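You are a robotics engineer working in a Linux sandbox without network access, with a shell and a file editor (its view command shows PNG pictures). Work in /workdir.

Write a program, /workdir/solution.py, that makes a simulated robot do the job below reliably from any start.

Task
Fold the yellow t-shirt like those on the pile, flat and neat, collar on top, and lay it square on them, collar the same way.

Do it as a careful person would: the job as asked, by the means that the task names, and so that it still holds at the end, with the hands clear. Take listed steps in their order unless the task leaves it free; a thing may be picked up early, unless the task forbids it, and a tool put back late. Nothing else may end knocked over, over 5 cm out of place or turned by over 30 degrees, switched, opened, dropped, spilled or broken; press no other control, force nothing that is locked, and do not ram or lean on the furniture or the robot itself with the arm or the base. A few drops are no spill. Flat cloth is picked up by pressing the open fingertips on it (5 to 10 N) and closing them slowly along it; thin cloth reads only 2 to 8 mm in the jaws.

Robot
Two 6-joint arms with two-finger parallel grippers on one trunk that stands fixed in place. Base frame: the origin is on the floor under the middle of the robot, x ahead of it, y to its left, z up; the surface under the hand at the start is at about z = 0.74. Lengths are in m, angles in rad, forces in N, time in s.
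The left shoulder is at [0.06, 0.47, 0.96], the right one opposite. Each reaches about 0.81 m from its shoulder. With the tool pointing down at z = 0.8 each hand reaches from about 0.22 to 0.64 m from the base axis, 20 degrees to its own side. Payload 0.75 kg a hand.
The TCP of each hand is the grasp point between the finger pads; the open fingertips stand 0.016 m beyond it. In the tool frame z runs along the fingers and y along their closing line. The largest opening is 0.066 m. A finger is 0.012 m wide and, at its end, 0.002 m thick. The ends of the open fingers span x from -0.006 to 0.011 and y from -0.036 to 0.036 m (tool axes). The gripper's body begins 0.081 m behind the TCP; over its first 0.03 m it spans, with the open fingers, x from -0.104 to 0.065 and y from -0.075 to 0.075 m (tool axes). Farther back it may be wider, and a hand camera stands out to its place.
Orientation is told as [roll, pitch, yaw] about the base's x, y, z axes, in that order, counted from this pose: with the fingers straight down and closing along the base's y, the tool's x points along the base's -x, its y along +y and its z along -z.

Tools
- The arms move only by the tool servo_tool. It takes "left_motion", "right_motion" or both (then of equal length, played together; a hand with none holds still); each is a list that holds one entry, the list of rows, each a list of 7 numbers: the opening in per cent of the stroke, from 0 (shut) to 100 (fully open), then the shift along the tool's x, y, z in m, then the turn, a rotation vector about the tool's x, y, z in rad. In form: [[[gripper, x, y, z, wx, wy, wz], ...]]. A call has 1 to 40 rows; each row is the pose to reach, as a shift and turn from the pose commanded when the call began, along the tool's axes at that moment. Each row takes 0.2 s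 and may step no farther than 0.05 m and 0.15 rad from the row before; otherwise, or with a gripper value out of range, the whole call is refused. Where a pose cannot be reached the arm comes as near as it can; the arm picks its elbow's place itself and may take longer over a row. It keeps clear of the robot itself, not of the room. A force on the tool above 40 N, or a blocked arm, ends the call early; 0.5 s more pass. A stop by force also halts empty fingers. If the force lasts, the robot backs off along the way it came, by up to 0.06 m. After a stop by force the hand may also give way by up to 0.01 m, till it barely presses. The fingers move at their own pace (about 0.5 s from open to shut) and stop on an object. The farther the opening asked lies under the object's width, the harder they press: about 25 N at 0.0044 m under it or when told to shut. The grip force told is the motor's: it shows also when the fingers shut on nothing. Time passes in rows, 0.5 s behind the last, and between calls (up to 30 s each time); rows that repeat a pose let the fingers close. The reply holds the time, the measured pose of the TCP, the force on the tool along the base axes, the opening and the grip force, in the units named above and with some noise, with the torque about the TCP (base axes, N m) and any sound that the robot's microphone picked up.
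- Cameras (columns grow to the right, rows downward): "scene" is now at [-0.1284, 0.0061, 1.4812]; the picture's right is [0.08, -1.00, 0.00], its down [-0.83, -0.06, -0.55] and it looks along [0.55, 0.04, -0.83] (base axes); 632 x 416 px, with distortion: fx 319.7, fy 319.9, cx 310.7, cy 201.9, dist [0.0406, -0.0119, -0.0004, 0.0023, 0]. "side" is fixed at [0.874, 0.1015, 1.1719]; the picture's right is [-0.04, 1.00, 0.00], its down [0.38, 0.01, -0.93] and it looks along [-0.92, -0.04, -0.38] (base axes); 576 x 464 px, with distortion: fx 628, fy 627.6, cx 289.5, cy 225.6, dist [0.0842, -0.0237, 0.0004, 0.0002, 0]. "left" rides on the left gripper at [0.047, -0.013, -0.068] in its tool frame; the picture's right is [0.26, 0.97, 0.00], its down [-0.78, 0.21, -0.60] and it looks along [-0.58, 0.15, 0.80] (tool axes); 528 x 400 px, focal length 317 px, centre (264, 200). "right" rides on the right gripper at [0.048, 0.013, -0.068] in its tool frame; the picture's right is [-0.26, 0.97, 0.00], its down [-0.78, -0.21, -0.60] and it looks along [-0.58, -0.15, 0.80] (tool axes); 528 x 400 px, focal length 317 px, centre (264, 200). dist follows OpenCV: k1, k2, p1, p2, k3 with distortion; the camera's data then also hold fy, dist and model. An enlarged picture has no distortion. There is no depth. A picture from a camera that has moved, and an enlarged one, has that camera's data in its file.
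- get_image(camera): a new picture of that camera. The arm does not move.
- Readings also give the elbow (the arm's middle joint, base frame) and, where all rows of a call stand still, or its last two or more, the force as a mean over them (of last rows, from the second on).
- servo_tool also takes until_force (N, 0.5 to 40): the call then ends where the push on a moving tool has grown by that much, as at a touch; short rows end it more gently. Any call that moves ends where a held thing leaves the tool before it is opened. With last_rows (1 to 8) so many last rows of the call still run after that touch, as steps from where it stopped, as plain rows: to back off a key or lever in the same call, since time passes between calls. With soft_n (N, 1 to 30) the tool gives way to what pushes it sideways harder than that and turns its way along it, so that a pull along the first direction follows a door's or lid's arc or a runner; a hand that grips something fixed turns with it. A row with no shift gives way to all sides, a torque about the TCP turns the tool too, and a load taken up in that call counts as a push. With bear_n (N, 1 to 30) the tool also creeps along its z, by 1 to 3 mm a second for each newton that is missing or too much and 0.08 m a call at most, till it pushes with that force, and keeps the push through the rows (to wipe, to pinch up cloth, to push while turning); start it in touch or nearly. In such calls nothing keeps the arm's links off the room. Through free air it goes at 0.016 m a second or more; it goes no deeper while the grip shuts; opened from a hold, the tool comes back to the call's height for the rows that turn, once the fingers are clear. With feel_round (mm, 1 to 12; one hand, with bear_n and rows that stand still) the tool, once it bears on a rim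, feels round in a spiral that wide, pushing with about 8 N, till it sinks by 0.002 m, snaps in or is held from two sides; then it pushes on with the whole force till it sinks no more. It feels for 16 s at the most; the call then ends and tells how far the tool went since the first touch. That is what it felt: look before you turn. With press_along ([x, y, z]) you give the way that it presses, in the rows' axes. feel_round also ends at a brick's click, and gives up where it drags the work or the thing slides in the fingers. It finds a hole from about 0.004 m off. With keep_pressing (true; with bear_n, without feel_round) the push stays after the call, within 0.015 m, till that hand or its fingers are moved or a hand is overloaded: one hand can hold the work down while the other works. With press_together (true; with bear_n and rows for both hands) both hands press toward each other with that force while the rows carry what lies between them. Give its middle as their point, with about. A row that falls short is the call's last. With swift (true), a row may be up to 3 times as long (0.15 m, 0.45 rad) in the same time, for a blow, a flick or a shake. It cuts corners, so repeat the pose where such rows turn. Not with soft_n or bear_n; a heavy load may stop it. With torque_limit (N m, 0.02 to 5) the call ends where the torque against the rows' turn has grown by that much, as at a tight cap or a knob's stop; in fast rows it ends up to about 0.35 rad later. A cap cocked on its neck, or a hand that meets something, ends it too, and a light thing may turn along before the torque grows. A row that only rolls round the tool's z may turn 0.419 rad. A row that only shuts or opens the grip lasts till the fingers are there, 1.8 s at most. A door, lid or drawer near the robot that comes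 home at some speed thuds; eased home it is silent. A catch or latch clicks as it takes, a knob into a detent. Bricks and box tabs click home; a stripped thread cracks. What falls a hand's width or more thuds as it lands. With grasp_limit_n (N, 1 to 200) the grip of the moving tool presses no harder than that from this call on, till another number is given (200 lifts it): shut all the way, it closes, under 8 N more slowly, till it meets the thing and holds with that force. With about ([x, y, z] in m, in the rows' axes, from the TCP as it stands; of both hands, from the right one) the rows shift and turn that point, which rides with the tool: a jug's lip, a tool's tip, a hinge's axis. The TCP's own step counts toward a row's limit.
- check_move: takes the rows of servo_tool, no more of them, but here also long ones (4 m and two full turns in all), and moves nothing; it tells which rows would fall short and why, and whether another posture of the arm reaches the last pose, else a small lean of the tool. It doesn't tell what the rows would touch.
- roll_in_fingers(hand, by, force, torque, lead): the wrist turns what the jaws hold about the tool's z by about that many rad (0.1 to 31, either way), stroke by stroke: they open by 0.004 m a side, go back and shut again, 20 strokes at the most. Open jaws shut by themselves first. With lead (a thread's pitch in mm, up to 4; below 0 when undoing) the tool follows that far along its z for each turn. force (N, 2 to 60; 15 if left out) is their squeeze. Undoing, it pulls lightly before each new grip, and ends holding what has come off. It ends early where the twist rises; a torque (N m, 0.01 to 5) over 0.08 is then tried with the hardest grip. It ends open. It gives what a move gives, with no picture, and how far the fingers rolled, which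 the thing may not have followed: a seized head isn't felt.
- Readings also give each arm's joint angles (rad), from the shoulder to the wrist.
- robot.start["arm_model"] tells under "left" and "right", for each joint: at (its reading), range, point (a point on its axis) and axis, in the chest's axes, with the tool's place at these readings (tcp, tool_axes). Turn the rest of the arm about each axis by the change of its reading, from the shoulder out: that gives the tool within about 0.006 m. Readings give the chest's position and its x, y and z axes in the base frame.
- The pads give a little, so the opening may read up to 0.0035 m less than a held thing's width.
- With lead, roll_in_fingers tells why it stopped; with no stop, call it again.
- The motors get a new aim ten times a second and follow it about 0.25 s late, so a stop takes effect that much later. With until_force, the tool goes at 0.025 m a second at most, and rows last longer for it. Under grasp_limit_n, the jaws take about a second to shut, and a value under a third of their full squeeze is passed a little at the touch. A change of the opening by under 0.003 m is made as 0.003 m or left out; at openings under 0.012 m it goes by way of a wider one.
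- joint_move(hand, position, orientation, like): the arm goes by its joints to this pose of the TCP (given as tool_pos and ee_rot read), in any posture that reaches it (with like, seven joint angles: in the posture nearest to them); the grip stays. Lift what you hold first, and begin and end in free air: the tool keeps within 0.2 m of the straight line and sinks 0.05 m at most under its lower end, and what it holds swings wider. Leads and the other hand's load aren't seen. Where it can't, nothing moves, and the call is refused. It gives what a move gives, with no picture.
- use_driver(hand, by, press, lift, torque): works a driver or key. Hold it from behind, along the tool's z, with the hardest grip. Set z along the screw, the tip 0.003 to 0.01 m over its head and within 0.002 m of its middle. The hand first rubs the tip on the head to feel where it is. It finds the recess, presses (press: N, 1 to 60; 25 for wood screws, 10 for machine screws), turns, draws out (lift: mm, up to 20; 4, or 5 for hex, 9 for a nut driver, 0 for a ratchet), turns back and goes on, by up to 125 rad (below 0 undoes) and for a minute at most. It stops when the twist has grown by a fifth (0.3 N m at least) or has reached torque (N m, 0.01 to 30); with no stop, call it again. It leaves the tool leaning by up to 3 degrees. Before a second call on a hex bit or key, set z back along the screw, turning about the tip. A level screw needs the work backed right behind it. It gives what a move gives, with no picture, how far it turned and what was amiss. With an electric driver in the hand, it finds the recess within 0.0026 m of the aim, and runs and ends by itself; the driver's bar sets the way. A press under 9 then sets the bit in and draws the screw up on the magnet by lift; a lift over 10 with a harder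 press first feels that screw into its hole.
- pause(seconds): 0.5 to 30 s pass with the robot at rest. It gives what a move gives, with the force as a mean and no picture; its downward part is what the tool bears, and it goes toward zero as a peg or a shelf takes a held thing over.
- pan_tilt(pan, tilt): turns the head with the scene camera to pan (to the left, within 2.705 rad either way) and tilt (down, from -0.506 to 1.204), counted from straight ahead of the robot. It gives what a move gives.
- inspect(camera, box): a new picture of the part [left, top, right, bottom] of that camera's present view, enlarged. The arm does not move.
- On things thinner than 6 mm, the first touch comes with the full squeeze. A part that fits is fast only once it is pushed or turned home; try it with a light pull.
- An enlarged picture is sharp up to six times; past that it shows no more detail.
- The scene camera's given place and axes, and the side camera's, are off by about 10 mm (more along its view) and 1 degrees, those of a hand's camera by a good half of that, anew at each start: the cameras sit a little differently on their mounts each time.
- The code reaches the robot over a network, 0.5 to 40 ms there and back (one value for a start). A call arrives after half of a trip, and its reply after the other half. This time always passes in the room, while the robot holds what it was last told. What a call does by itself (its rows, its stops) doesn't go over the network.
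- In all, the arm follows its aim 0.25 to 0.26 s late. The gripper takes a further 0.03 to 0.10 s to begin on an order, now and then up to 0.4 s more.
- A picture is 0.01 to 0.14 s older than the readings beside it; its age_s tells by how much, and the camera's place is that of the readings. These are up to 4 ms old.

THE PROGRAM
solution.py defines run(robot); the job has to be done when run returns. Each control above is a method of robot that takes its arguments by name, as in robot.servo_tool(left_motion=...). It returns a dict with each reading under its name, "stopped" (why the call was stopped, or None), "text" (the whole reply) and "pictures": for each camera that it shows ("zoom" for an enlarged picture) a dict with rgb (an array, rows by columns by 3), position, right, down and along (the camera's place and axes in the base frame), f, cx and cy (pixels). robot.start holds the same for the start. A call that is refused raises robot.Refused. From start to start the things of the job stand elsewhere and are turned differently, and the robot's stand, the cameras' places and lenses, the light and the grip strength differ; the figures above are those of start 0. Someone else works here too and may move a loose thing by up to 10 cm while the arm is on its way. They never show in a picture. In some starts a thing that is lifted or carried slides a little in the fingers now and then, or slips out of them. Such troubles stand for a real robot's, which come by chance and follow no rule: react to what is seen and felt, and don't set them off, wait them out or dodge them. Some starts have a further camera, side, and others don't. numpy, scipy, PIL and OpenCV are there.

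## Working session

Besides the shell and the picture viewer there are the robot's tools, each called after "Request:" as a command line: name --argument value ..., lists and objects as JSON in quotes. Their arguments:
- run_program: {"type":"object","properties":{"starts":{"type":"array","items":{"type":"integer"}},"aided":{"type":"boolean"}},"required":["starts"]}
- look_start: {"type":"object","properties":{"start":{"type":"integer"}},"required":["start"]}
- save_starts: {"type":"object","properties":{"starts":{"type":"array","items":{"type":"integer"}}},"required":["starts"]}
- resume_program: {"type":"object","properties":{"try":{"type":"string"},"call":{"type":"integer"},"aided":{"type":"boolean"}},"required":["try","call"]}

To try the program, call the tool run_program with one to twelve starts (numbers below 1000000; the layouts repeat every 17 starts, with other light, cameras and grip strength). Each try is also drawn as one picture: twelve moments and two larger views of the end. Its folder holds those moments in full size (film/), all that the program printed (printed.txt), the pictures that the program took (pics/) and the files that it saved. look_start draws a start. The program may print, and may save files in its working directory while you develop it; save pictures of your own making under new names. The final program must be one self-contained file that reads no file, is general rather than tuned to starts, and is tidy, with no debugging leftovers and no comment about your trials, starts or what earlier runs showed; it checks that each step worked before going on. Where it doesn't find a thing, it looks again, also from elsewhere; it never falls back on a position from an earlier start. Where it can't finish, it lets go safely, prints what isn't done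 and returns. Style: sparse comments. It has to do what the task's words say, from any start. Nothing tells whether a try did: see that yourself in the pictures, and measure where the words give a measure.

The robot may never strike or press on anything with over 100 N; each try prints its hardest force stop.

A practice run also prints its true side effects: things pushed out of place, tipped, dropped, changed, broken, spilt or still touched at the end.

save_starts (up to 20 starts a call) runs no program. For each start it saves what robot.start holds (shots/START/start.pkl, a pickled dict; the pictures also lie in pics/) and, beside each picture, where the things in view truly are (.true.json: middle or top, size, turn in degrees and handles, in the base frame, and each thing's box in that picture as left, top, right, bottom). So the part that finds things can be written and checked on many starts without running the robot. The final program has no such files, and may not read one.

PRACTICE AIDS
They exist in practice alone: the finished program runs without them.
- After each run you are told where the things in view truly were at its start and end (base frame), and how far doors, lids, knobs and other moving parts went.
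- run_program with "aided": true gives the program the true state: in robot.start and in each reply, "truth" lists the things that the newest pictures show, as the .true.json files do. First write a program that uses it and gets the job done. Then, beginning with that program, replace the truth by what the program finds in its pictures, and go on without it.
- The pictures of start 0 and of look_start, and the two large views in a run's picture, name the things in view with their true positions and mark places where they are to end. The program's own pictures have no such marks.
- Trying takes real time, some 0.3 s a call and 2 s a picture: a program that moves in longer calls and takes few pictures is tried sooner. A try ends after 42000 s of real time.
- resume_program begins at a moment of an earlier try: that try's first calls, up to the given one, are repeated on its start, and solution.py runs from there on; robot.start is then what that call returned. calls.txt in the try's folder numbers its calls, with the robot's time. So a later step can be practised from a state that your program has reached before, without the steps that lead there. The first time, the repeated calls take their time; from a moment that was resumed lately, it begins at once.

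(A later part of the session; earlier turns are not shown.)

View /workdir/dev/s.png

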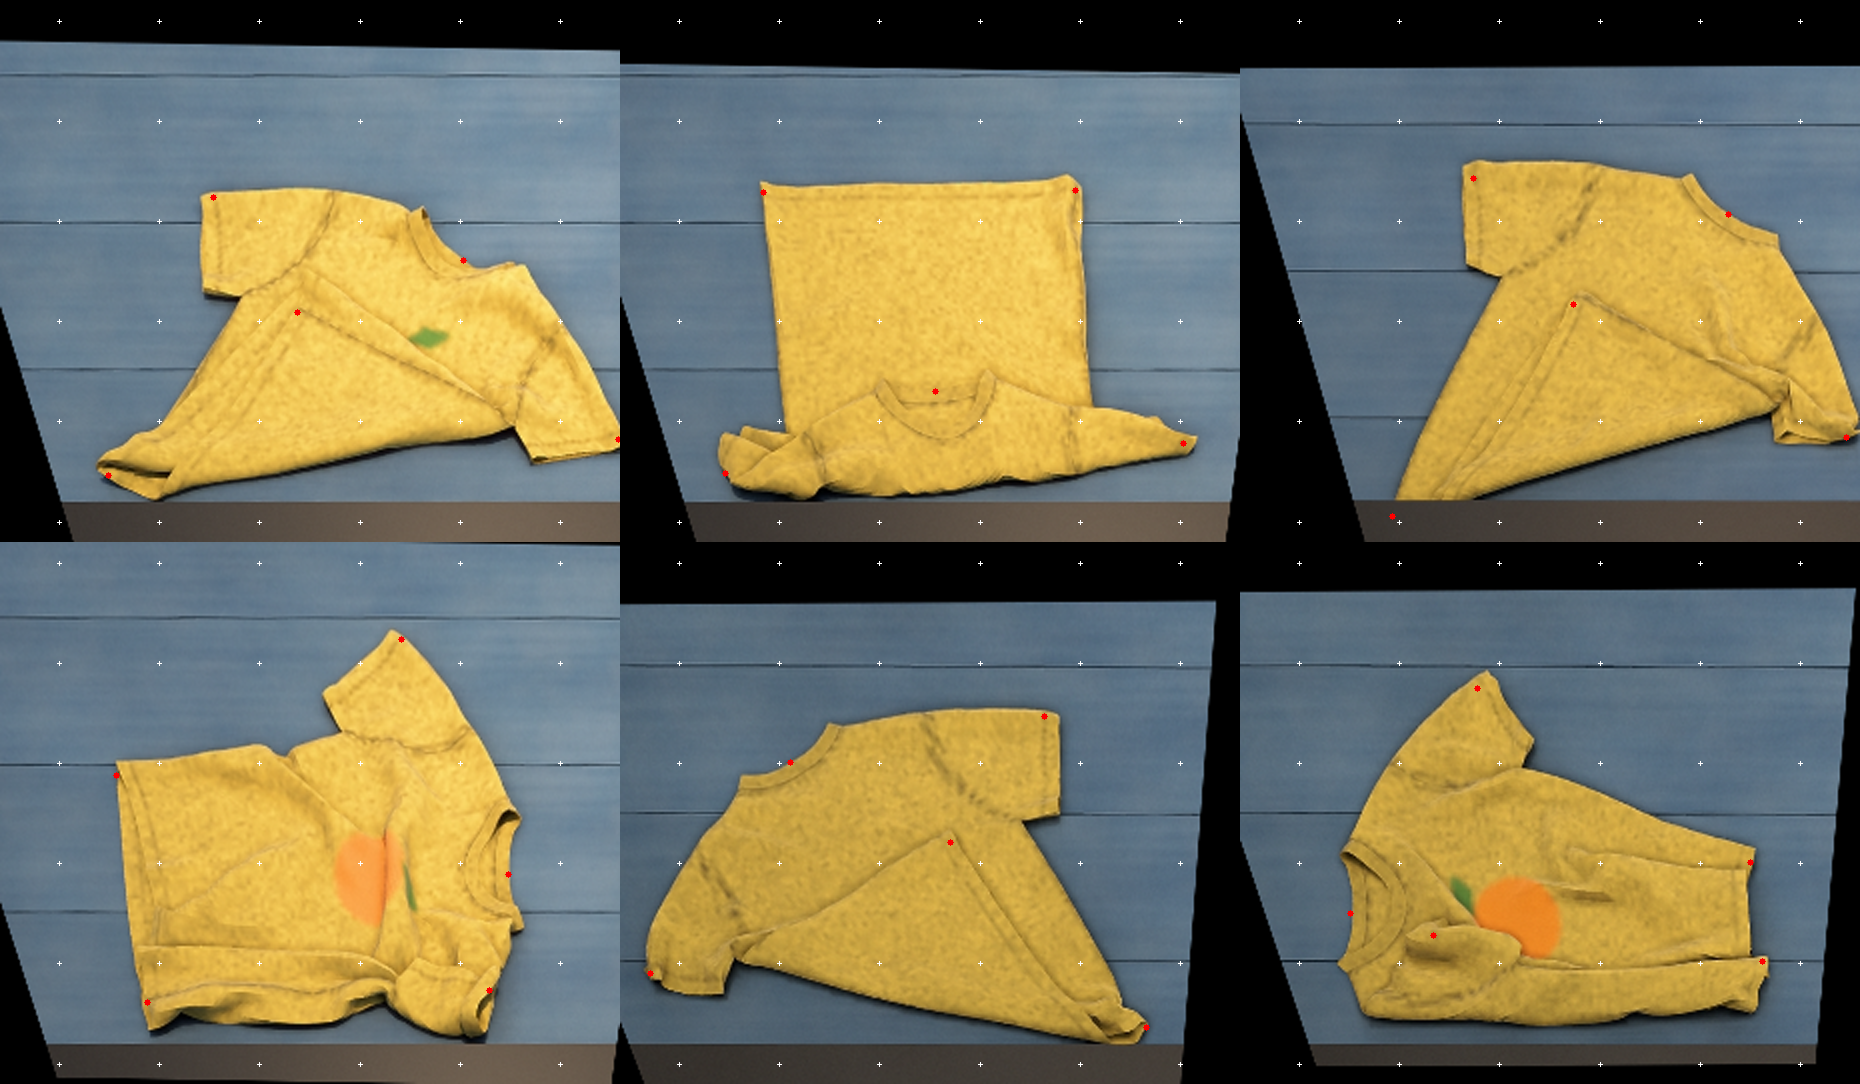

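```bash
cd /workdir/dev; ls -la; cat mk.sh; cat core.py
```

```text
total 8020
drwxr-xr-x 2 agent agent    4096 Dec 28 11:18 .
drwxr-xr-x 8 agent agent    4096 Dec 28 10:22 ..
-rw-r--r-- 1 agent agent    4766 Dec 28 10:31 act.py
-rw-r--r-- 1 agent agent    2424 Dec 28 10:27 cal_test.py
-rw-r--r-- 1 agent agent    7192 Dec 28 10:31 core.py
-rw-r--r-- 1 agent agent    2149 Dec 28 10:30 e1.py
-rw-r--r-- 1 agent agent    3021 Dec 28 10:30 fake.py
-rw-r--r-- 1 agent agent     805 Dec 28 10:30 ik.py
-rw-r--r-- 1 agent agent 3273907 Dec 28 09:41 m0.png
-rw-r--r-- 1 agent agent 2955483 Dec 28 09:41 m1.png
-rwxr-xr-x 1 agent agent     164 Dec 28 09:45 mk.sh
-rw-r--r-- 1 agent agent     644 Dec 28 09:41 mont.py
-rw-r--r-- 1 agent agent 1903192 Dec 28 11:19 s.png
-rw-r--r-- 1 agent agent    7004 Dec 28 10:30 see.py
-rw-r--r-- 1 agent agent    1580 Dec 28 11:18 seq.py
-rw-r--r-- 1 agent agent     660 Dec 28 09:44 sheet.py
-rw-r--r-- 1 agent agent    1361 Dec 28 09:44 util.py
-rw-r--r-- 1 agent agent    3562 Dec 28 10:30 x.py
#!/bin/bash
# usage: mk.sh file...   (concatenated into solution.py)
cd /workdir/dev; cat "$@" > ../solution.py; python3 -m py_compile ../solution.py && echo built
import numpy as np, cv2, time, json
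from scipy.optimize import least_squares
from scipy.spatial.transform import Rotation as Rot

HANDS = ('left', 'right')
SIDE = {'left': 1.0, 'right': -1.0}
DOWN = np.diag([-1.0, 1.0, -1.0])
TABLE = 0.74
A = lambda *v: np.array(v, float)


def unit(v):
    v = np.asarray(v, float)
    return v / (np.linalg.norm(v) + 1e-12)


def heading(v):
    return np.arctan2(v[1], v[0])


def way(angle):
    return A(np.cos(angle), np.sin(angle))


def wrap(angle):
    return (angle + np.pi) % (2 * np.pi) - np.pi


def turn(v):
    return Rot.from_rotvec(v).as_matrix()


def tool(yaw=0.0, lean=(0.0, 0.0)):
    """Fingers down, turned by yaw, then their tips leaned toward the level vector lean (rad)."""
    return turn([lean[1], -lean[0], 0]) @ turn([0, 0, yaw]) @ DOWN


def project(cam, pts):
    q = np.asarray(pts, float) - cam['position']
    z = q @ cam['along']
    x, y = q @ cam['right'] / z, q @ cam['down'] / z
    if cam.get('dist') is not None:
        k1, k2, p1, p2, k3 = cam['dist']
        r = np.minimum(x * x + y * y, 2.5)
        g = 1 + r * (k1 + r * (k2 + r * k3))
        x, y = x * g + 2 * p1 * x * y + p2 * (r + 2 * x * x), y * g + p1 * (r + 2 * y * y) + 2 * p2 * x * y
    return np.stack([cam['f'] * x + cam['cx'], cam.get('fy', cam['f']) * y + cam['cy']], -1)


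def rays(cam, px):
    px = np.asarray(px, float)
    K = np.array([[cam['f'], 0, cam['cx']], [0, cam.get('fy', cam['f']), cam['cy']], [0, 0, 1]])
    d = cam.get('dist')
    n = cv2.undistortPoints(px.reshape(-1, 1, 2), K, None if d is None else np.asarray(d, float)).reshape(px.shape)
    return n[..., :1] * cam['right'] + n[..., 1:] * cam['down'] + cam['along']


def on_plane(cam, px, z):
    d = rays(cam, px)
    return cam['position'] + d * ((z - cam['position'][2]) / d[..., 2:])


def slack(h, p, R):
    """How far (m) the wrist stays inside the arm's reach at this tool pose."""
    w = p - 0.2 * R[:, 2] - A(0.06, 0.47 * SIDE[h], 0.96)
    droop = max(0.0, 0.16 - np.arctan2(w[2], np.hypot(w[0], w[1])))
    return min(0.588, 0.6 * np.cos(droop)) - np.linalg.norm(w)


def outward(h, p):
    return unit(p[:2] - A(0.06, 0.47 * SIDE[h]))


def in_reach(h, p, R):
    """R, leaned away from the shoulder by as little as brings p into reach."""
    if slack(h, p, R) >= 0:
        return R
    out = unit(p - A(0.06, 0.47 * SIDE[h], 0.96))
    axis = unit(np.cross(R[:, 2], out))
    lo, hi = 0.0, np.arccos(np.clip(R[:, 2] @ out, -1, 1))
    for _ in range(12):
        mid = (lo + hi) / 2
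        lo, hi = (lo, mid) if slack(h, p, turn(axis * mid) @ R) >= 0 else (mid, hi)
    return turn(axis * hi) @ R


BODY = np.array([[0.075, 0.03, -0.055], [0.075, -0.03, -0.055], [-0.104, 0.03, -0.081], [-0.104, -0.03, -0.081],
                 [0.02, 0.075, -0.081], [0.02, -0.075, -0.081], [-0.04, 0.075, -0.081], [-0.04, -0.075, -0.081],
                 [0, 0.04, 0.016], [0, -0.04, 0.016]])


def platform_gap(p, R):
    q = p + BODY @ R.T
    return np.maximum(q[:, 0] - 0.185, q[:, 2] - 0.845).min()


def pinch_pose(h, xy, yaw, z=TABLE):
    """TCP pose with both fingertips level on xy, turned as nearly to yaw as the reach allows, and its margin."""
    home = heading(outward(h, xy))
    yaw = home + (yaw - home + np.pi / 2) % np.pi - np.pi / 2
    best = None
    for dy in sorted(np.arange(-2.4, 2.41, 0.08), key=abs):
        y = yaw + dy
        if abs(y - home) > 1.9 or (best and best[0] < abs(dy)):
            continue
        for lean in sorted(np.arange(-0.45, 0.76, 0.05), key=abs):
            R = tool(y, lean * way(y))
            p = A(xy[0], xy[1], z) - 0.016 * R[:, 2]
            s = min(slack(h, p, R), slack(h, p + A(0, 0, 0.05), R), platform_gap(p, R))
            cost = abs(dy) + abs(lean) * 0.8 + 100 * max(0, -s)
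            if best is None or cost < best[0]:
                best = (cost, p, R, s)
            if s >= 0:
                break
    return best[1:]


class Arms:
    def __init__(self, robot):
        self.robot = robot
        self.r = robot.start
        self.cmd = {h: self.pose(h) for h in HANDS}
        self.grip = {h: 100.0 if self.r[h + '_width'] > 0.012 else 0.0 for h in HANDS}

    def pose(self, h):
        return np.array(self.r[h + '_tool_pos']), Rot.from_euler('xyz', self.r[h + '_ee_rot']).as_matrix() @ DOWN

    def pos(self, h):
        return np.array(self.r[h + '_tool_pos'])

    def play(self, paths, **kw):
        """paths: hand -> equally long lists of (position, rotation, opening)."""
        n = len(next(iter(paths.values())))
        for a in range(0, n, 40):
            args = {}
            for h, path in paths.items():
                p0, R0 = self.cmd[h]
                args[h + '_motion'] = [[[float(g), *(R0.T @ (p - p0)).tolist(), *Rot.from_matrix(R0.T @ R).as_rotvec().tolist()]
                                        for p, R, g in path[a:a + 40]]]
            self.r = self.robot.servo_tool(**args, **kw)
            for h, path in paths.items():
                p, R, g = path[a:a + 40][-1]
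                self.cmd[h], self.grip[h] = (np.array(p), R), g
            if self.r['stopped']:
                for h in paths:
                    self.cmd[h] = self.pose(h)
                return False
        return True

    def go(self, legs, step=0.047, **kw):
        """legs: list of {hand: (position, rotation, opening)}; None keeps a value. A leg may hold 'step' or 'rows'."""
        if isinstance(legs, dict):
            legs = [legs]
        hands = [h for h in HANDS if any(h in leg for leg in legs)]
        now = {h: (*self.cmd[h], self.grip[h]) for h in hands}
        paths = {h: [] for h in hands}
        spin = 0.42 if kw.get('swift') else 0.14
        for leg in legs:
            to = {h: tuple(n if v is None else v for v, n in zip((*leg.get(h, ()), None, None, None), now[h])) for h in hands}
            w = {h: Rot.from_matrix(now[h][1].T @ to[h][1]).as_rotvec() for h in hands}

            def at(h, t):
                p = now[h][0] + t * (to[h][0] - now[h][0])
                return p, in_reach(h, p, now[h][1] @ turn(t * w[h])), now[h][2] + t * (to[h][2] - now[h][2])

            ts = np.linspace(0, 1, 25)
            cost = np.full(24, leg.get('rows', 1) / 24.0)
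            for h in hands:
                fine = [at(h, t) for t in ts]
                fine[0] = now[h]
                ang = Rot.from_matrix([u[1].T @ v[1] for u, v in zip(fine, fine[1:])]).magnitude()
                cost = np.maximum(cost, np.maximum(ang / spin, np.linalg.norm(to[h][0] - now[h][0]) / 24 / leg.get('step', step)))
            total = np.r_[0, np.cumsum(cost)]
            n = int(np.ceil(total[-1] - 1e-6))
            for h in hands:
                for t in np.interp(np.arange(1, n + 1) / n * total[-1], total, ts):
                    p, R, g = at(h, t)
                    last = paths[h][-1][1] if paths[h] else self.cmd[h][1]
                    v = Rot.from_matrix(last.T @ R).as_rotvec()
                    if np.linalg.norm(v) > spin * 1.05:
                        R = last @ turn(unit(v) * spin * 1.05)
                    paths[h].append((p, R, g))
            now = {h: paths[h][-1] for h in hands}
        return self.play(paths, **kw)
```

```bash
cd /workdir/dev; cat see.py; cat act.py; cat e1.py; cat x.py
```

```text
RES, X_TOP, Y_LEFT, ROWS, COLS = 0.002, 0.95, 0.75, 400, 760


def to_xy(px):
    px = np.asarray(px, float)
    return np.stack([X_TOP - px[..., 1] * RES, Y_LEFT - px[..., 0] * RES], -1)


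def to_px(xy):
    xy = np.asarray(xy, float)
    return np.stack([(Y_LEFT - xy[..., 1]) / RES, (X_TOP - xy[..., 0]) / RES], -1)


def lift(xy, z):
    xy = np.asarray(xy, float)
    return np.concatenate([xy[..., :2], np.full(xy.shape[:-1] + (1,), float(z))], -1)


GRID = to_xy(np.stack(np.meshgrid(np.arange(COLS), np.arange(ROWS)), -1))


def disc(r):
    return cv2.getStructuringElement(cv2.MORPH_ELLIPSE, (2 * r + 1, 2 * r + 1))


def top_view(cam, z):
    uv = project(cam, lift(GRID, z)).astype(np.float32)
    return cv2.remap(cam['rgb'], uv[..., 0], uv[..., 1], cv2.INTER_LINEAR).astype(np.float32)


def colours(im):
    """Masks of what is warm-coloured, yellow, orange and green in a picture."""
    r, g, b = np.moveaxis(cv2.GaussianBlur(im, (0, 0), 0.8) + 1, -1, 0)
    chroma = 3 * ((r + g) / 2 - b) / (r + g + b)
    lit = r + g + b > 70
    warm = lit & (chroma > 0.33)
    return warm, warm & (chroma > 0.5) & (g > 0.68 * r) & (g < 0.98 * r), warm & (g < 0.66 * r), warm & (g > 1.03 * r)


def biggest(mask, weight=None):
    n, lab = cv2.connectedComponents(mask.astype(np.uint8))
    score = np.bincount(lab.ravel(), (mask if weight is None else weight & mask).ravel(), n)
    return (lab == score.argmax()) & mask


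def filled(mask, most=1500):
    n, lab, stats, _ = cv2.connectedComponentsWithStats((~mask).astype(np.uint8), connectivity=4)
    return mask | (stats[:, 4] < most)[lab]


def outline(mask):
    return to_xy(max(cv2.findContours(mask.astype(np.uint8), cv2.RETR_EXTERNAL, cv2.CHAIN_APPROX_NONE)[0], key=len)[:, 0])


def sample(img, xy):
    q = np.round(to_px(xy)).astype(int)
    return img[np.clip(q[..., 1], 0, ROWS - 1), np.clip(q[..., 0], 0, COLS - 1)]


def fingertip(cam, p, R):
    """Pixel of the shut fingers' tip, seen against a lighter ground."""
    v = cv2.GaussianBlur(cam['rgb'].astype(np.float32), (0, 0), 1.0).max(2)
    dark = cv2.morphologyEx((v < 0.62 * np.percentile(v, 60)).astype(np.uint8), cv2.MORPH_OPEN, disc(2))
    lab = cv2.connectedComponents(dark)[1]
    u, w = project(cam, p - 0.09 * R[:, 2]).astype(int)
    near = lab[max(w - 30, 0):max(w + 30, 1), max(u - 60, 0):max(u + 60, 1)]
    if not near.any():
        return None
    q = np.argwhere(lab == np.bincount(near[near > 0]).argmax())[:, ::-1].astype(float)
    s = q @ unit(project(cam, p) - project(cam, p - 0.05 * R[:, 2]))
    return q[s > s.max() - 2].mean(0)


class View:
    """The table seen from above, with the yellow shirt picked out."""

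    def __init__(self, im, table):
        self.im = im
        warm, self.yellow, self.orange, self.green = colours(im)
        near = cv2.morphologyEx((self.yellow & table).astype(np.uint8), cv2.MORPH_OPEN, disc(2))
        near = cv2.morphologyEx(near, cv2.MORPH_CLOSE, disc(30)) | cv2.dilate(near, disc(3))
        cloth = warm & table & ((near > 0) | ~self.green)
        self.mask = filled(biggest(cv2.morphologyEx(cloth.astype(np.uint8), cv2.MORPH_OPEN, disc(1)) > 0, self.yellow))
        self.area = self.mask.sum() * RES ** 2
        if self.area > 0.004:
            self.points = GRID[self.mask]
            self.centre = self.points.mean(0)
            self.edge = outline(self.mask)
            self.depth = cv2.distanceTransform(self.mask.astype(np.uint8), cv2.DIST_L2, 5) * RES

    def hold_near(self, xy, inset=0.014):
        """The nearest point that lies at least inset inside the outline."""
        inner = GRID[self.depth >= min(inset, self.depth.max())]
        return inner[np.linalg.norm(inner - xy, axis=1).argmin()]

    def tips(self):
        """Corners of the outline as (sharpness, point, outward direction), sharpest first."""
        cover = cv2.filter2D(self.mask.astype(np.float32), -1, disc(20) / np.float32(disc(20).sum()))
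        sharp = 0.5 - sample(cover, self.edge)
        out = []
        for i in np.argsort(-sharp):
            p = self.edge[i]
            if sharp[i] < 0.07:
                break
            if all(np.linalg.norm(p - q[1]) > 0.035 for q in out):
                out.append((sharp[i], p, unit(p - self.points[np.linalg.norm(self.points - p, axis=1) < 0.04].mean(0))))
        return out


class Eyes:
    def __init__(self, robot):
        self.robot = robot
        self.fix = np.zeros(10)
        robot.pan_tilt(pan=0.0, tilt=0.87)
        self.wide = robot.get_image(camera='scene')['pictures']['scene']
        self.table = np.ones((ROWS, COLS), bool)

    def fixed(self, cam, fix=None):
        fix = self.fix if fix is None else fix
        return {**cam, 'position': cam['position'] + fix[:3], **{k: turn(fix[3:6]) @ cam[k] for k in ('right', 'down', 'along')}}

    def offset(self, h):
        return self.fix[6:8] if h == 'left' else self.fix[8:10]

    def whole(self):
        self.wide = self.robot.get_image(camera='scene')['pictures']['scene']
        return self.fixed(self.wide)

    def zoom(self, pts, margin=12):
        """Enlarged picture that takes in these points of space."""
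        uv = project(self.fixed(self.wide), pts)
        h, w = self.wide['rgb'].shape[:2]
        lo, hi = np.maximum(uv.min(0) - margin, 0), np.minimum(uv.max(0) + margin, (w, h))
        return self.robot.inspect(camera='scene', box=[int(v) for v in (*lo, *hi)])['pictures']['zoom']

    def find_table(self):
        im = top_view(self.whole(), TABLE)
        ground = np.median(im[(GRID[..., 0] > 0.3) & (GRID[..., 0] < 0.8) & (abs(GRID[..., 1]) < 0.5)], 0)
        like = np.linalg.norm(im / (im.sum(2, keepdims=True) + 1) - ground / ground.sum(), axis=2) < 0.045
        like = biggest(cv2.morphologyEx((like & (im.sum(2) > 0.5 * ground.sum())).astype(np.uint8), cv2.MORPH_OPEN, disc(5)) > 0)
        hull = cv2.convexHull(cv2.findNonZero(like.astype(np.uint8)))
        self.table = cv2.dilate(cv2.fillConvexPoly(np.zeros((ROWS, COLS), np.uint8), hull, 1), disc(3)) > 0
        band = like & (GRID[..., 0] > 0.3) & (GRID[..., 0] < 0.7)
        self.left_edge = float(np.median([GRID[r, band[r], 1].max() for r in np.nonzero(band.any(1))[0]]))

    def calibrate(self, seen):
        """Fits the camera's mounting error and each hand's offset to sightings (hand, picture, tip, pixel)."""
        def misfit(x):
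            d = [(on_plane(self.fixed(cam, x), px, tip[2]) - tip)[:2] - (x[6:8] if h == 'left' else x[8:10]) for h, cam, tip, px in seen]
            return np.r_[np.ravel(d) / 0.002, x[:3] / 0.012, x[3:6] / 0.02, x[6:] / 0.003]
        self.fix = least_squares(misfit, np.zeros(10), loss='soft_l1', x_scale=0.01).x
        return np.linalg.norm(misfit(self.fix)[:-10].reshape(-1, 2), axis=1) * 0.002

    def shirt(self, z=TABLE + 0.006):
        view = View(top_view(self.whole(), z), self.table)
        if view.area > 0.004:
            view = View(top_view(self.fixed(self.zoom(lift(view.edge, z), 16)), z), self.table)
        return view


UP = A(0, 0, 1)
PARK = {'left': A(0.29, 0.42, 1.08), 'right': A(0.29, -0.5, 1.08)}


class Job:
    def __init__(self, robot):
        self.robot = robot
        self.arms = Arms(robot)
        self.yaw = {h: 0.0 for h in HANDS}
        self.park(0)
        self.eyes = Eyes(robot)

    def park(self, opening=None, hands=HANDS):
        a = self.arms
        rise = {h: (lift(a.cmd[h][0], max(a.cmd[h][0][2], 0.9)),) for h in hands}
        a.go([rise, {h: (PARK[h], tool(), opening) for h in hands}], step=0.11, swift=True)

    def calibrate(self):
        a, eyes, seen = self.arms, self.eyes, []
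        for x, y in ((0.3, 0.36), (0.58, 0.4), (0.57, 0.2), (0.33, 0.1)):
            a.go({h: (A(x, SIDE[h] * y - (0.1 if h == 'right' else 0), 0.875), tool(), 0) for h in HANDS}, step=0.08, swift=True)
            a.go({h: (a.cmd[h][0] - 0.015 * UP,) for h in HANDS})
            for h in HANDS:
                p, R = a.pose(h)
                cam = eyes.zoom([p + A(0, 0.1, -0.05), p + A(0, -0.1, -0.05), p + 0.12 * UP])
                px, tip = fingertip(cam, p, R), p + R @ A(0.003, 0, 0.016)
                if px is not None and np.linalg.norm(on_plane(cam, px, tip[2]) - tip) < 0.06:
                    seen.append((h, cam, tip, px))
        log('calibration', (eyes.calibrate(seen) * 1000).round(1), (eyes.fix * 1000).round())
        self.park(60)
        eyes.find_table()
        log('left edge', eyes.left_edge)

    def pinch(self, holds, opening=60, press=8.0, z=TABLE, hover=0.045):
        """holds: hand -> (point, yaw). Presses the open fingertips on the cloth there and shuts them."""
        a = self.arms
        poses = {h: pinch_pose(h, xy - self.eyes.offset(h), yaw, z)[:2] for h, (xy, yaw) in holds.items()}
        a.go([{h: (p + 0.13 * UP, R, opening) for h, (p, R) in poses.items()},
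              {**{h: (p + hover * UP,) for h, (p, R) in poses.items()}, 'step': 0.045}], step=0.09, swift=True)
        sink, aim = {}, {}
        for h, (p, R) in poses.items():
            self.yaw[h] = heading([R[1, 1], -R[0, 1]])
            lag = a.pos(h) - a.cmd[h][0]
            sink[h] = press * np.linalg.norm(p[:2] - A(0.06, 0.47 * SIDE[h])) ** 2 / 300
            aim[h] = p - lag + 0.003 * UP
            poses[h] = (p, R, lag)
        a.go({**{h: (aim[h] - 0.5 * sink[h] * UP,) for h in poses}, 'step': 0.025})
        st(a, 'down', poses)
        depth = {h: max(min(a.pos(h)[2], p[2] + 0.03), p[2]) for h, (p, R, lag) in poses.items()}
        a.go([{h: (lift(a.cmd[h][0], depth[h] - poses[h][2][2] - sink[h] - 0.001),) for h in poses},
              {h: (None, None, 0) for h in poses}, {h: (lift(a.cmd[h][0], depth[h] + 0.05),) for h in poses}])
        st(a, 'shut', poses)
        return {h: a.r[h + '_width'] > 0.0006 for h in poses}

    def let_go(self, hands, opening=60):
        a = self.arms
        a.go([{h: (None, None, opening) for h in hands}, {h: (a.cmd[h][0] + 0.045 * UP,) for h in hands}])
        self.park(hands=hands)

    def trail(self, start, end, length):
        """Way down for a hanging cloth of this length, so that it lies out taut from start toward end."""
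        return [lift(start + s * (end - start), TABLE + 0.035 + h * (length - 0.035))
                for s, h in ((0.36, 0.8), (0.68, 0.5), (0.9, 0.2), (1.0, 0.0))]

    def hang_and_drag(self, h):
        a = self.arms
        start, end = A(0.35, -0.08), A(0.52, min(0.46, self.eyes.left_edge - 0.1))
        R = tool(self.yaw[h])
        legs = [{h: (lift(start + A(0.02, 0.06), 1.2), R), 'step': 0.08}, {h: (lift(start, 1.31), R), 'step': 0.06}, {h: (None,), 'rows': 2}]
        a.go(legs, swift=True)
        st(a, 'hang', [h])
        shot(self, 'hang')
        a.go([{h: (p, R)} for p in self.trail(start, end, 0.52)], step=0.07, swift=True)
        st(a, 'dragged', [h])

    def pair(self, mid, z, span, turned=0.0):
        across = way(turned + np.pi / 2)
        return {h: (lift(mid + SIDE[h] * span / 2 * across, z), tool(self.yaw[h] + turned)) for h in HANDS}

    def stretch(self, mid, z, limit=0.56):
        a = self.arms
        line = (a.cmd['left'][0] - a.cmd['right'][0])[:2]
        span = np.linalg.norm(line)
        for h in HANDS:
            home = heading(outward(h, mid + A(0, SIDE[h] * 0.2)))
            self.yaw[h] = home + np.clip(wrap(self.yaw[h] - heading(line) + np.pi / 2 - home), -2.0, 2.0)
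        a.go(self.pair(mid, z, span), step=0.07, swift=True)
        while True:
            got = np.linalg.norm((a.pos('left') - a.pos('right'))[:2])
            log('   span %.3f got %.3f' % (span, got), a.r['left_force'], a.r['right_force'])
            if span - got > 0.02 or span >= limit:
                return got
            span = min(span + 0.04, limit)
            a.go(self.pair(mid, z, span))


CENTRES={0: [0.356, 0.144], 1: [0.31, 0.058], 2: [0.432, 0.026], 3: [0.407, 0.064], 4: [0.335, 0.037], 5: [0.369, -0.013], 6: [0.37, 0.004], 7: [0.435, 0.064], 8: [0.367, -0.008], 9: [0.437, 0.112], 10: [0.408, 0.106], 11: [0.479, 0.067], 12: [0.42, 0.076], 13: [0.43, 0.149], 14: [0.363, 0.149], 15: [0.389, 0.153], 16: [0.478, 0.121]}
def layout(robot):
    c=shirt(robot.start)['centre']
    return min(CENTRES,key=lambda s:np.hypot(CENTRES[s][0]-c[0],CENTRES[s][1]-c[1]))
def shirt(r):
    return next((t for t in r.get('truth',[]) if 'own_corners' in t),None)
def st(a,tag='',hands=HANDS):
    r=a.r; print('%s t=%.1f real=%.0f'%(tag,r['t'],time.time()-T0),r['stopped'] or '',[l for l in r['text'].split('\n') if l.split(':')[0] not in r or 'sound' in l] or '')
    for h in hands: print('    ',h[0],r[h+'_tool_pos'],'err',((a.pos(h)-a.cmd[h][0])*1000).round().astype(int),'rerr %.2f'%Rot.from_matrix(a.pose(h)[1].T@a.cmd[h][1]).magnitude(),'F',r[h+'_force'],'w',r[h+'_width'],r[h+'_finger_force'])
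def tr(r):
    t=shirt(r)
    if t: print('     truth',t['own_corners'],'neck',t['neck'],'open',t['lies_open'],'top',t['top_z'])
    return t
def snap(robot,*cams):
    for c in cams: r=robot.get_image(camera=c) if isinstance(c,str) else robot.inspect(camera='scene',box=c)
    return tr(r)
T0=time.time()
import pickle,sys,builtins
LOG=open('log.txt','w',buffering=1)
def log(*a): builtins.print(*a,file=LOG)
_st,_tr=st,tr
def _redir(f):
    def g(*a,**k):
        so=sys.stdout; sys.stdout=LOG
        try: return f(*a,**k)
        finally: sys.stdout=so
    return g
st,tr=_redir(_st),_redir(_tr)
N=[0]
def shot(job,tag):
    r=job.robot.get_image(camera='scene'); tr(r); N[0]+=1
    cv2.imwrite('v%02d_%s.jpg'%(N[0],tag),r['pictures']['scene']['rgb'][:,:,::-1])
def keep(job,view,tag,marks=()):
    N[0]+=1; name='v%02d_%s'%(N[0],tag)
    T=tr(job.robot.check_move(left_motion=[[[50,0,0,0,0,0,0]]]))
    cv2.imwrite(name+'_raw.png',view.im[:,:,::-1].astype(np.uint8))
    json.dump({'truth':T,'marks':[list(map(float,m)) for m in marks],'fix':job.eyes.fix.tolist()},open(name+'.json','w'))
    log(name,'area %.4f'%view.area)
    return T


def can(h, xy):
    return pinch_pose(h, xy, 0.0)[2]

def two(job, view, P, Q, tag):
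    ends = sorted([P, Q], key=lambda p: -p[1])
    holds = {}
    for h, p in zip(HANDS, ends):
        q = view.hold_near(p)
        d = unit(p - view.points[np.linalg.norm(view.points - p, axis=1) < 0.05].mean(0))
        holds[h] = (q, heading(d))
        log('hold', h, q, 'slack', can(h, q))
    keep(job, view, tag, [v[0] for v in holds.values()])
    if min(can(h, holds[h][0]) for h in HANDS) < -0.005 or np.linalg.norm(P - Q) < 0.17:
        log('pair out of reach'); return False
    ok = job.pinch(holds)
    if not all(ok.values()):
        log('missed', ok); job.let_go(HANDS); return False
    return True

def lay(job, fling, drop):
    a = job.arms
    y = 0.14
    z = TABLE + drop + 0.06
    span = job.stretch(A(0.36 if fling else 0.55, y), z) + 0.008
    st(a, 'stretched'); shot(job, 'held')
    if fling:
        legs = [{**job.pair(A(0.6, y), z, span), 'rows': 2, 'step': 0.145}, {**job.pair(A(0.56, y), z - 0.11, span), 'step': 0.145},
                {**job.pair(A(0.47, y), z - 0.22, span), 'step': 0.145}, {**job.pair(A(0.37, y), 0.84, span), 'step': 0.1},
                {**job.pair(A(0.29, y), 0.785, span), 'step': 0.05}]
        a.go(legs, swift=True)
    else:
        legs = [job.pair(A(0.64, y), z - 0.04, span)] + [job.pair(p[:2], p[2], span) for p in job.trail(A(0.64, y), A(0.28, y), drop)]
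        a.go(legs, step=0.06, swift=True)
    st(a, 'laid')
    ends = [a.pos(h)[:2] for h in HANDS]
    job.let_go(HANDS)
    return ends

def run(robot):
    k = layout(robot); log('layout', k)
    job = Job(robot); job.calibrate(); a = job.arms
    view = job.eyes.shirt()
    tips = [t for t in view.tips() if can('left', view.hold_near(t[1])) >= 0]
    log('tips', [(round(t[0], 2), t[1].round(3)) for t in tips])
    _, p, d = tips[k % 3]
    for n in range(3):
        q = view.hold_near(p); keep(job, view, 'one', [q])
        if job.pinch({'left': (q, heading(d))}, hover=0.08 if n == 0 else 0.045)['left']:
            job.hang_and_drag('left')
        end = a.pos('left')[:2]
        job.let_go(['left'])
        view = job.eyes.shirt()
        far = np.linalg.norm(view.edge - end, axis=1)
        p = view.edge[far.argmax()]; d = unit(p - end)
        far = np.linalg.norm(view.edge - p, axis=1); p2 = view.edge[far.argmax()]
        log('length', far.max())
        if far.max() > 0.45: break
    fling = k % 2
    if not two(job, view, p, p2, 'ends'): return
    ends = lay(job, fling, 0.33)
    view = job.eyes.shirt()
    apex = view.edge[(view.edge @ A(1, 0)).argmax()]
    right = view.edge[(view.edge @ unit(A(-0.5, -1))).argmax()]
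    left = view.edge[(view.edge @ unit(A(-0.5, 1))).argmax()]
    if not two(job, view, apex, right if apex[1] > right[1] + 0.06 else left, 'apex'): return
    lay(job, fling, 0.42)
    view = job.eyes.shirt()
    T = keep(job, view, 'open')
    C = np.array(T['own_corners'])[:, :2]
    best = None
    for i, j, pref in ((0, 1, 0), (2, 3, 1), (0, 3, 2), (1, 2, 2), (0, 2, 2), (1, 3, 2)):
        if pref == 2 and np.linalg.norm(C[i] - C[j]) > 0.42: continue
        L, R = sorted([C[i], C[j]], key=lambda p: -p[1])
        if min(can('left', L), can('right', R)) >= 0 and np.linalg.norm(L - R) > 0.17:
            s = (pref - k // 2) % 3
            if best is None or s < best[0]: best = (s, L, R, i, j)
    log('canonical', best)
    if best and time.time() - T0 < 2400 and two(job, view, best[1], best[2], 'canon'):
        lay(job, fling, 0.42)
        keep(job, job.eyes.shirt(), 'end')
```

```bash
cd /workdir/dev; cat util.py seq.py sheet.py fake.py ik.py; ls ../runs; ls ../runs/006_start10
```

```text
import json,numpy as np,cv2,glob,sys,os
sys.path.insert(0,'/workdir/dev')
from core import *
def load(path):
    path=os.path.splitext(path)[0]
    c={k:(np.array(v) if isinstance(v,list) else v) for k,v in json.load(open(path+'.json')).items()}
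    c['rgb']=cv2.imread(path+'.png')[:,:,::-1].copy()
    return c
def top(c,x=(0.15,1.05),y=(-0.85,0.85),res=0.002,z=0.74,grid=0.1):
    X,Y=np.meshgrid(np.arange(x[1],x[0],-res),np.arange(y[1],y[0],-res),indexing='ij')
    uv=project(c,np.stack([X,Y,X*0+z],-1)).astype(np.float32)
    im=cv2.remap(c['rgb'],uv[...,0],uv[...,1],cv2.INTER_LINEAR)[:,:,::-1].copy()
    if grid:
        for gx in np.arange(-1,1.2,grid):
            r=int(round((x[1]-gx)/res)); cv2.putText(im,'%.2f'%gx,(0,r),0,.35,(255,255,255))
            for gy in np.arange(-1,1.2,grid):
                q=int(round((y[1]-gy)/res)); cv2.drawMarker(im,(q,r),(255,255,255),0,5)
                cv2.putText(im,'%.1f'%gy,(q,10),0,.35,(255,255,255))
    return im
def sheet(ims,cols,out,w=None):
    if w: ims=[cv2.resize(i,(w,int(i.shape[0]*w/i.shape[1])),interpolation=cv2.INTER_AREA) for i in ims]
    H=max(i.shape[0] for i in ims);W=max(i.shape[1] for i in ims)
    S=np.zeros((H*((len(ims)+cols-1)//cols),W*cols,3),np.uint8)
    for k,i in enumerate(ims): S[k//cols*H:k//cols*H+i.shape[0],k%cols*W:k%cols*W+i.shape[1]]=i
    cv2.imwrite(out,S)
"""seq.py RUN starts... : one row per start with the saved views, truth and grasp marks drawn in."""
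from util import *
import re
exec(open('/workdir/dev/see.py').read())
def tile(f,w=250,box=((0.76,0.58),(0.18,-0.26))):
    if f.endswith('.jpg'):
        im=cv2.imread(f)[0:330,130:500]
    else:
        im=cv2.imread(f); J=json.load(open(f[:-8]+'.json')); T=J['truth']
        if T:
            for p,c,t in zip(T['own_corners']+[T['neck']],[(255,0,0),(255,0,0),(0,0,255),(0,0,255),(255,0,255)],'HHSSN'):
                q=tuple(to_px(p[:2]).astype(int)); cv2.circle(im,q,3,c,-1); cv2.putText(im,t,(q[0]+4,q[1]-4),0,.6,c,2)
        for m in J['marks']: cv2.drawMarker(im,tuple(to_px(m[:2]).astype(int)),(255,255,255),1,12,2)
        (a,b),(c,d)=to_px(box).astype(int); im=im[b:d,a:c]
    h=int(w*0.7); s=min(w/im.shape[1],h/im.shape[0]); im=cv2.resize(im,None,fx=s,fy=s,interpolation=cv2.INTER_AREA)
    o=np.zeros((h+1,w+1,3),np.uint8); o[:im.shape[0],:im.shape[1]]=im
    cv2.putText(o,re.search(r'start(\d+)',f).group(1)+' '+os.path.basename(f).replace('_raw','')[1:-4],(2,12),0,.42,(255,255,255),1)
    return o
if __name__=='__main__':
    run=sys.argv[1]; pat=sys.argv[2]; w=int(sys.argv[3]); rows=[]
    for k in sys.argv[4:]:
        fs=sorted(glob.glob(f'/workdir/runs/{run}_start{k}/v*_raw.png')+glob.glob(f'/workdir/runs/{run}_start{k}/v*.jpg'))
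        rows.append([tile(f,w) for f in fs if re.search(pat,os.path.basename(f))])
    n=min(max(map(len,rows)),1900//w); ims=[]
    for r in rows: ims+=r+[rows[0][0]*0]*(-len(r)%n)
    sheet(ims,n,'/workdir/dev/s.png')
from util import *
import re
run=sys.argv[1]; pat=sys.argv[2] if len(sys.argv)>2 else '*'; cols=int(sys.argv[3]) if len(sys.argv)>3 else 3; w=int(sys.argv[4]) if len(sys.argv)>4 else 500
d=sorted(glob.glob(f'/workdir/runs/{run}*'))[-1]
fs=[f for f in sorted(glob.glob(d+'/pics/*.png'))+sorted(glob.glob(d+'/*.png'))+sorted(glob.glob(d+'/*.jpg')) if re.search(pat,os.path.basename(f)) and 'film' not in f]
ims=[]
for f in fs:
    i=cv2.imread(f); i=cv2.resize(i,(w,int(i.shape[0]*w/i.shape[1])),interpolation=cv2.INTER_AREA); cv2.putText(i,os.path.basename(f)[:-4],(3,14),0,.5,(0,0,255),1); ims.append(i)
print(d,len(ims)); sheet(ims,cols,'/workdir/dev/s.png')
"""Dry run of a program against a robot that only checks the rows' limits."""
import sys,pickle,json,numpy as np,importlib.util
from scipy.spatial.transform import Rotation as Rot
sys.path.insert(0,'/workdir/dev')
from ik import ik
DOWN=np.diag([-1.,1,-1])
class Fake:
    class Refused(Exception): pass
    def __init__(s,k):
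        s.start=pickle.load(open(f'/workdir/shots/{k}/start.pkl','rb'))
        s.start['truth']=json.load(open(f'/workdir/shots/{k}/pics/000_scene.true.json'))['things']
        s.j={}; s.r=dict(s.start); s.r['text']=''
    def servo_tool(s,**kw):
        r=s.r=dict(s.r); m=3 if kw.get('swift') else 1
        for h in('left','right'):
            if h+'_motion' in kw:
                rows=np.array(kw[h+'_motion'][0]); assert len(rows)<=40; json.dumps(kw)
                assert (rows[:,0]>=0).all() and (rows[:,0]<=100).all()
                z=np.vstack([np.zeros(7),rows])
                assert np.linalg.norm(np.diff(z[:,1:4],axis=0),axis=1).max()<=0.05*m
                Q=Rot.from_rotvec(z[:,4:]); assert (Q[:-1].inv()*Q[1:]).magnitude().max()<=0.15*m
                if np.linalg.norm(np.diff(z[:,4:],axis=0),axis=1).max()>0.15*m: print('rotvec diff',np.linalg.norm(np.diff(z[:,4:],axis=0),axis=1).max())
                R=Rot.from_euler('xyz',r[h+'_ee_rot']).as_matrix()@DOWN
                for q in rows:
                    sl=s.mod.slack(h,r[h+'_tool_pos']+R@q[1:4],R@Rot.from_rotvec(q[4:]).as_matrix())
                    P=r[h+'_tool_pos']+R@q[1:4]; M=R@Rot.from_rotvec(q[4:]).as_matrix(); j=ik(h,P,M); j0=s.j.get(h,j); s.j[h]=j
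                    if j[4]<0.25 or j[4]>2.15 or abs(j[5])>2.95 or abs(j[3])>2.5 or np.abs(j-j0).max()>0.62: print('JOINT',h,P.round(3),j.round(2),np.abs(j-j0).max().round(2))
                    low=min((P+M@np.array([x,y,-0.075]))[2] for x in(-0.104,0.075) for y in(-0.075,0.075) if abs(x)<1) if 0 else min((P+M@np.array(c))[2] for c in([0.075,0.03,-0.06],[0.075,-0.03,-0.06],[-0.104,0.03,-0.081],[-0.104,-0.03,-0.081],[0.02,0.075,-0.081],[0.02,-0.075,-0.081],[-0.04,0.075,-0.081],[-0.04,-0.075,-0.081]))
                    if low<0.742: print('LOW',h,P.round(3),low.round(3))
                    if sl<-0.008: print('OUT OF REACH',h,(r[h+'_tool_pos']+R@q[1:4]).round(3),sl)
                r[h+'_tool_pos']=(r[h+'_tool_pos']+R@rows[-1,1:4]).round(4).tolist()
                r[h+'_ee_rot']=Rot.from_matrix(R@Q[-1].as_matrix()@DOWN).as_euler('xyz').tolist()
                r[h+'_width']=max(0.005,rows[-1,0]*0.00066); n=len(rows)
        r['t']+=0.2*n+0.5
        return r
    def inspect(s,**kw):
        r=dict(s.r); r['pictures']={'zoom':s.start['pictures']['scene']}; return r
    def __getattr__(s,n): return lambda **kw:s.r
if __name__=='__main__':
    import os; os.makedirs('/tmp/fake',exist_ok=True); os.chdir('/tmp/fake')
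    sp=importlib.util.spec_from_file_location('sol','/workdir/solution.py'); m=importlib.util.module_from_spec(sp); sp.loader.exec_module(m)
    for k in sys.argv[1:]:
        f=Fake(int(k)); f.mod=m; m.run(f)
import numpy as np
def ik(h,p,R):
    """base yaw, upper-arm elevation, forearm elevation, forearm roll, wrist pitch, wrist roll"""
    w=p-0.2*R[:,2]-np.array([0.06,0.47*(1 if h=='left' else -1),0.96])
    az=np.arctan2(w[1],w[0]); r=np.hypot(w[0],w[1]); d=min(np.linalg.norm(w),0.6057); el=np.arctan2(w[2],r)
    a=np.arccos((0.3058**2+d*d-0.09)/(2*0.3058*d)); b=np.arccos((0.09+d*d-0.3058**2)/(0.6*d))
    up,fo=el+a,el-b
    e=np.array([np.cos(az),np.sin(az),0]); s=np.array([-np.sin(az),np.cos(az),0]); Z=np.array([0,0,1.])
    f=e*np.cos(fo)+Z*np.sin(fo); n=np.cross(s,f)
    z=R[:,2]; pitch=np.arccos(np.clip(z@f,-1,1)); roll=np.arctan2(z@s,z@n)
    ax=np.cross(f,z); ax/=np.linalg.norm(ax)+1e-12
    spin=np.arctan2(np.cross(ax,R[:,1])@z,ax@R[:,1])
    return np.array([az,up,fo,roll,pitch,spin])
002_start0
003_start0
004_start0
004_start11
004_start12
004_start2
004_start3
004_start5
004_start7
004_start9
005_start0
005_start14
005_start6
005_start9
006_start0
006_start1
006_start10
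006_start11
006_start2
006_start3
006_start4
006_start5
006_start6
006_start7
006_start8
006_start9
calls.txt
film
film.png
log.txt
pics
printed.txt
solution.py
v01_one.json
v01_one_raw.png
v02_hang.jpg
v03_one.json
v03_one_raw.png
v04_hang.jpg
v05_ends.json
v05_ends_raw.png
v06_held.jpg
v07_apex.json
v07_apex_raw.png
v08_held.jpg
v09_open.json
v09_open_raw.png
v10_canon.json
v10_canon_raw.png
v11_held.jpg
v12_end.json
v12_end_raw.png
```

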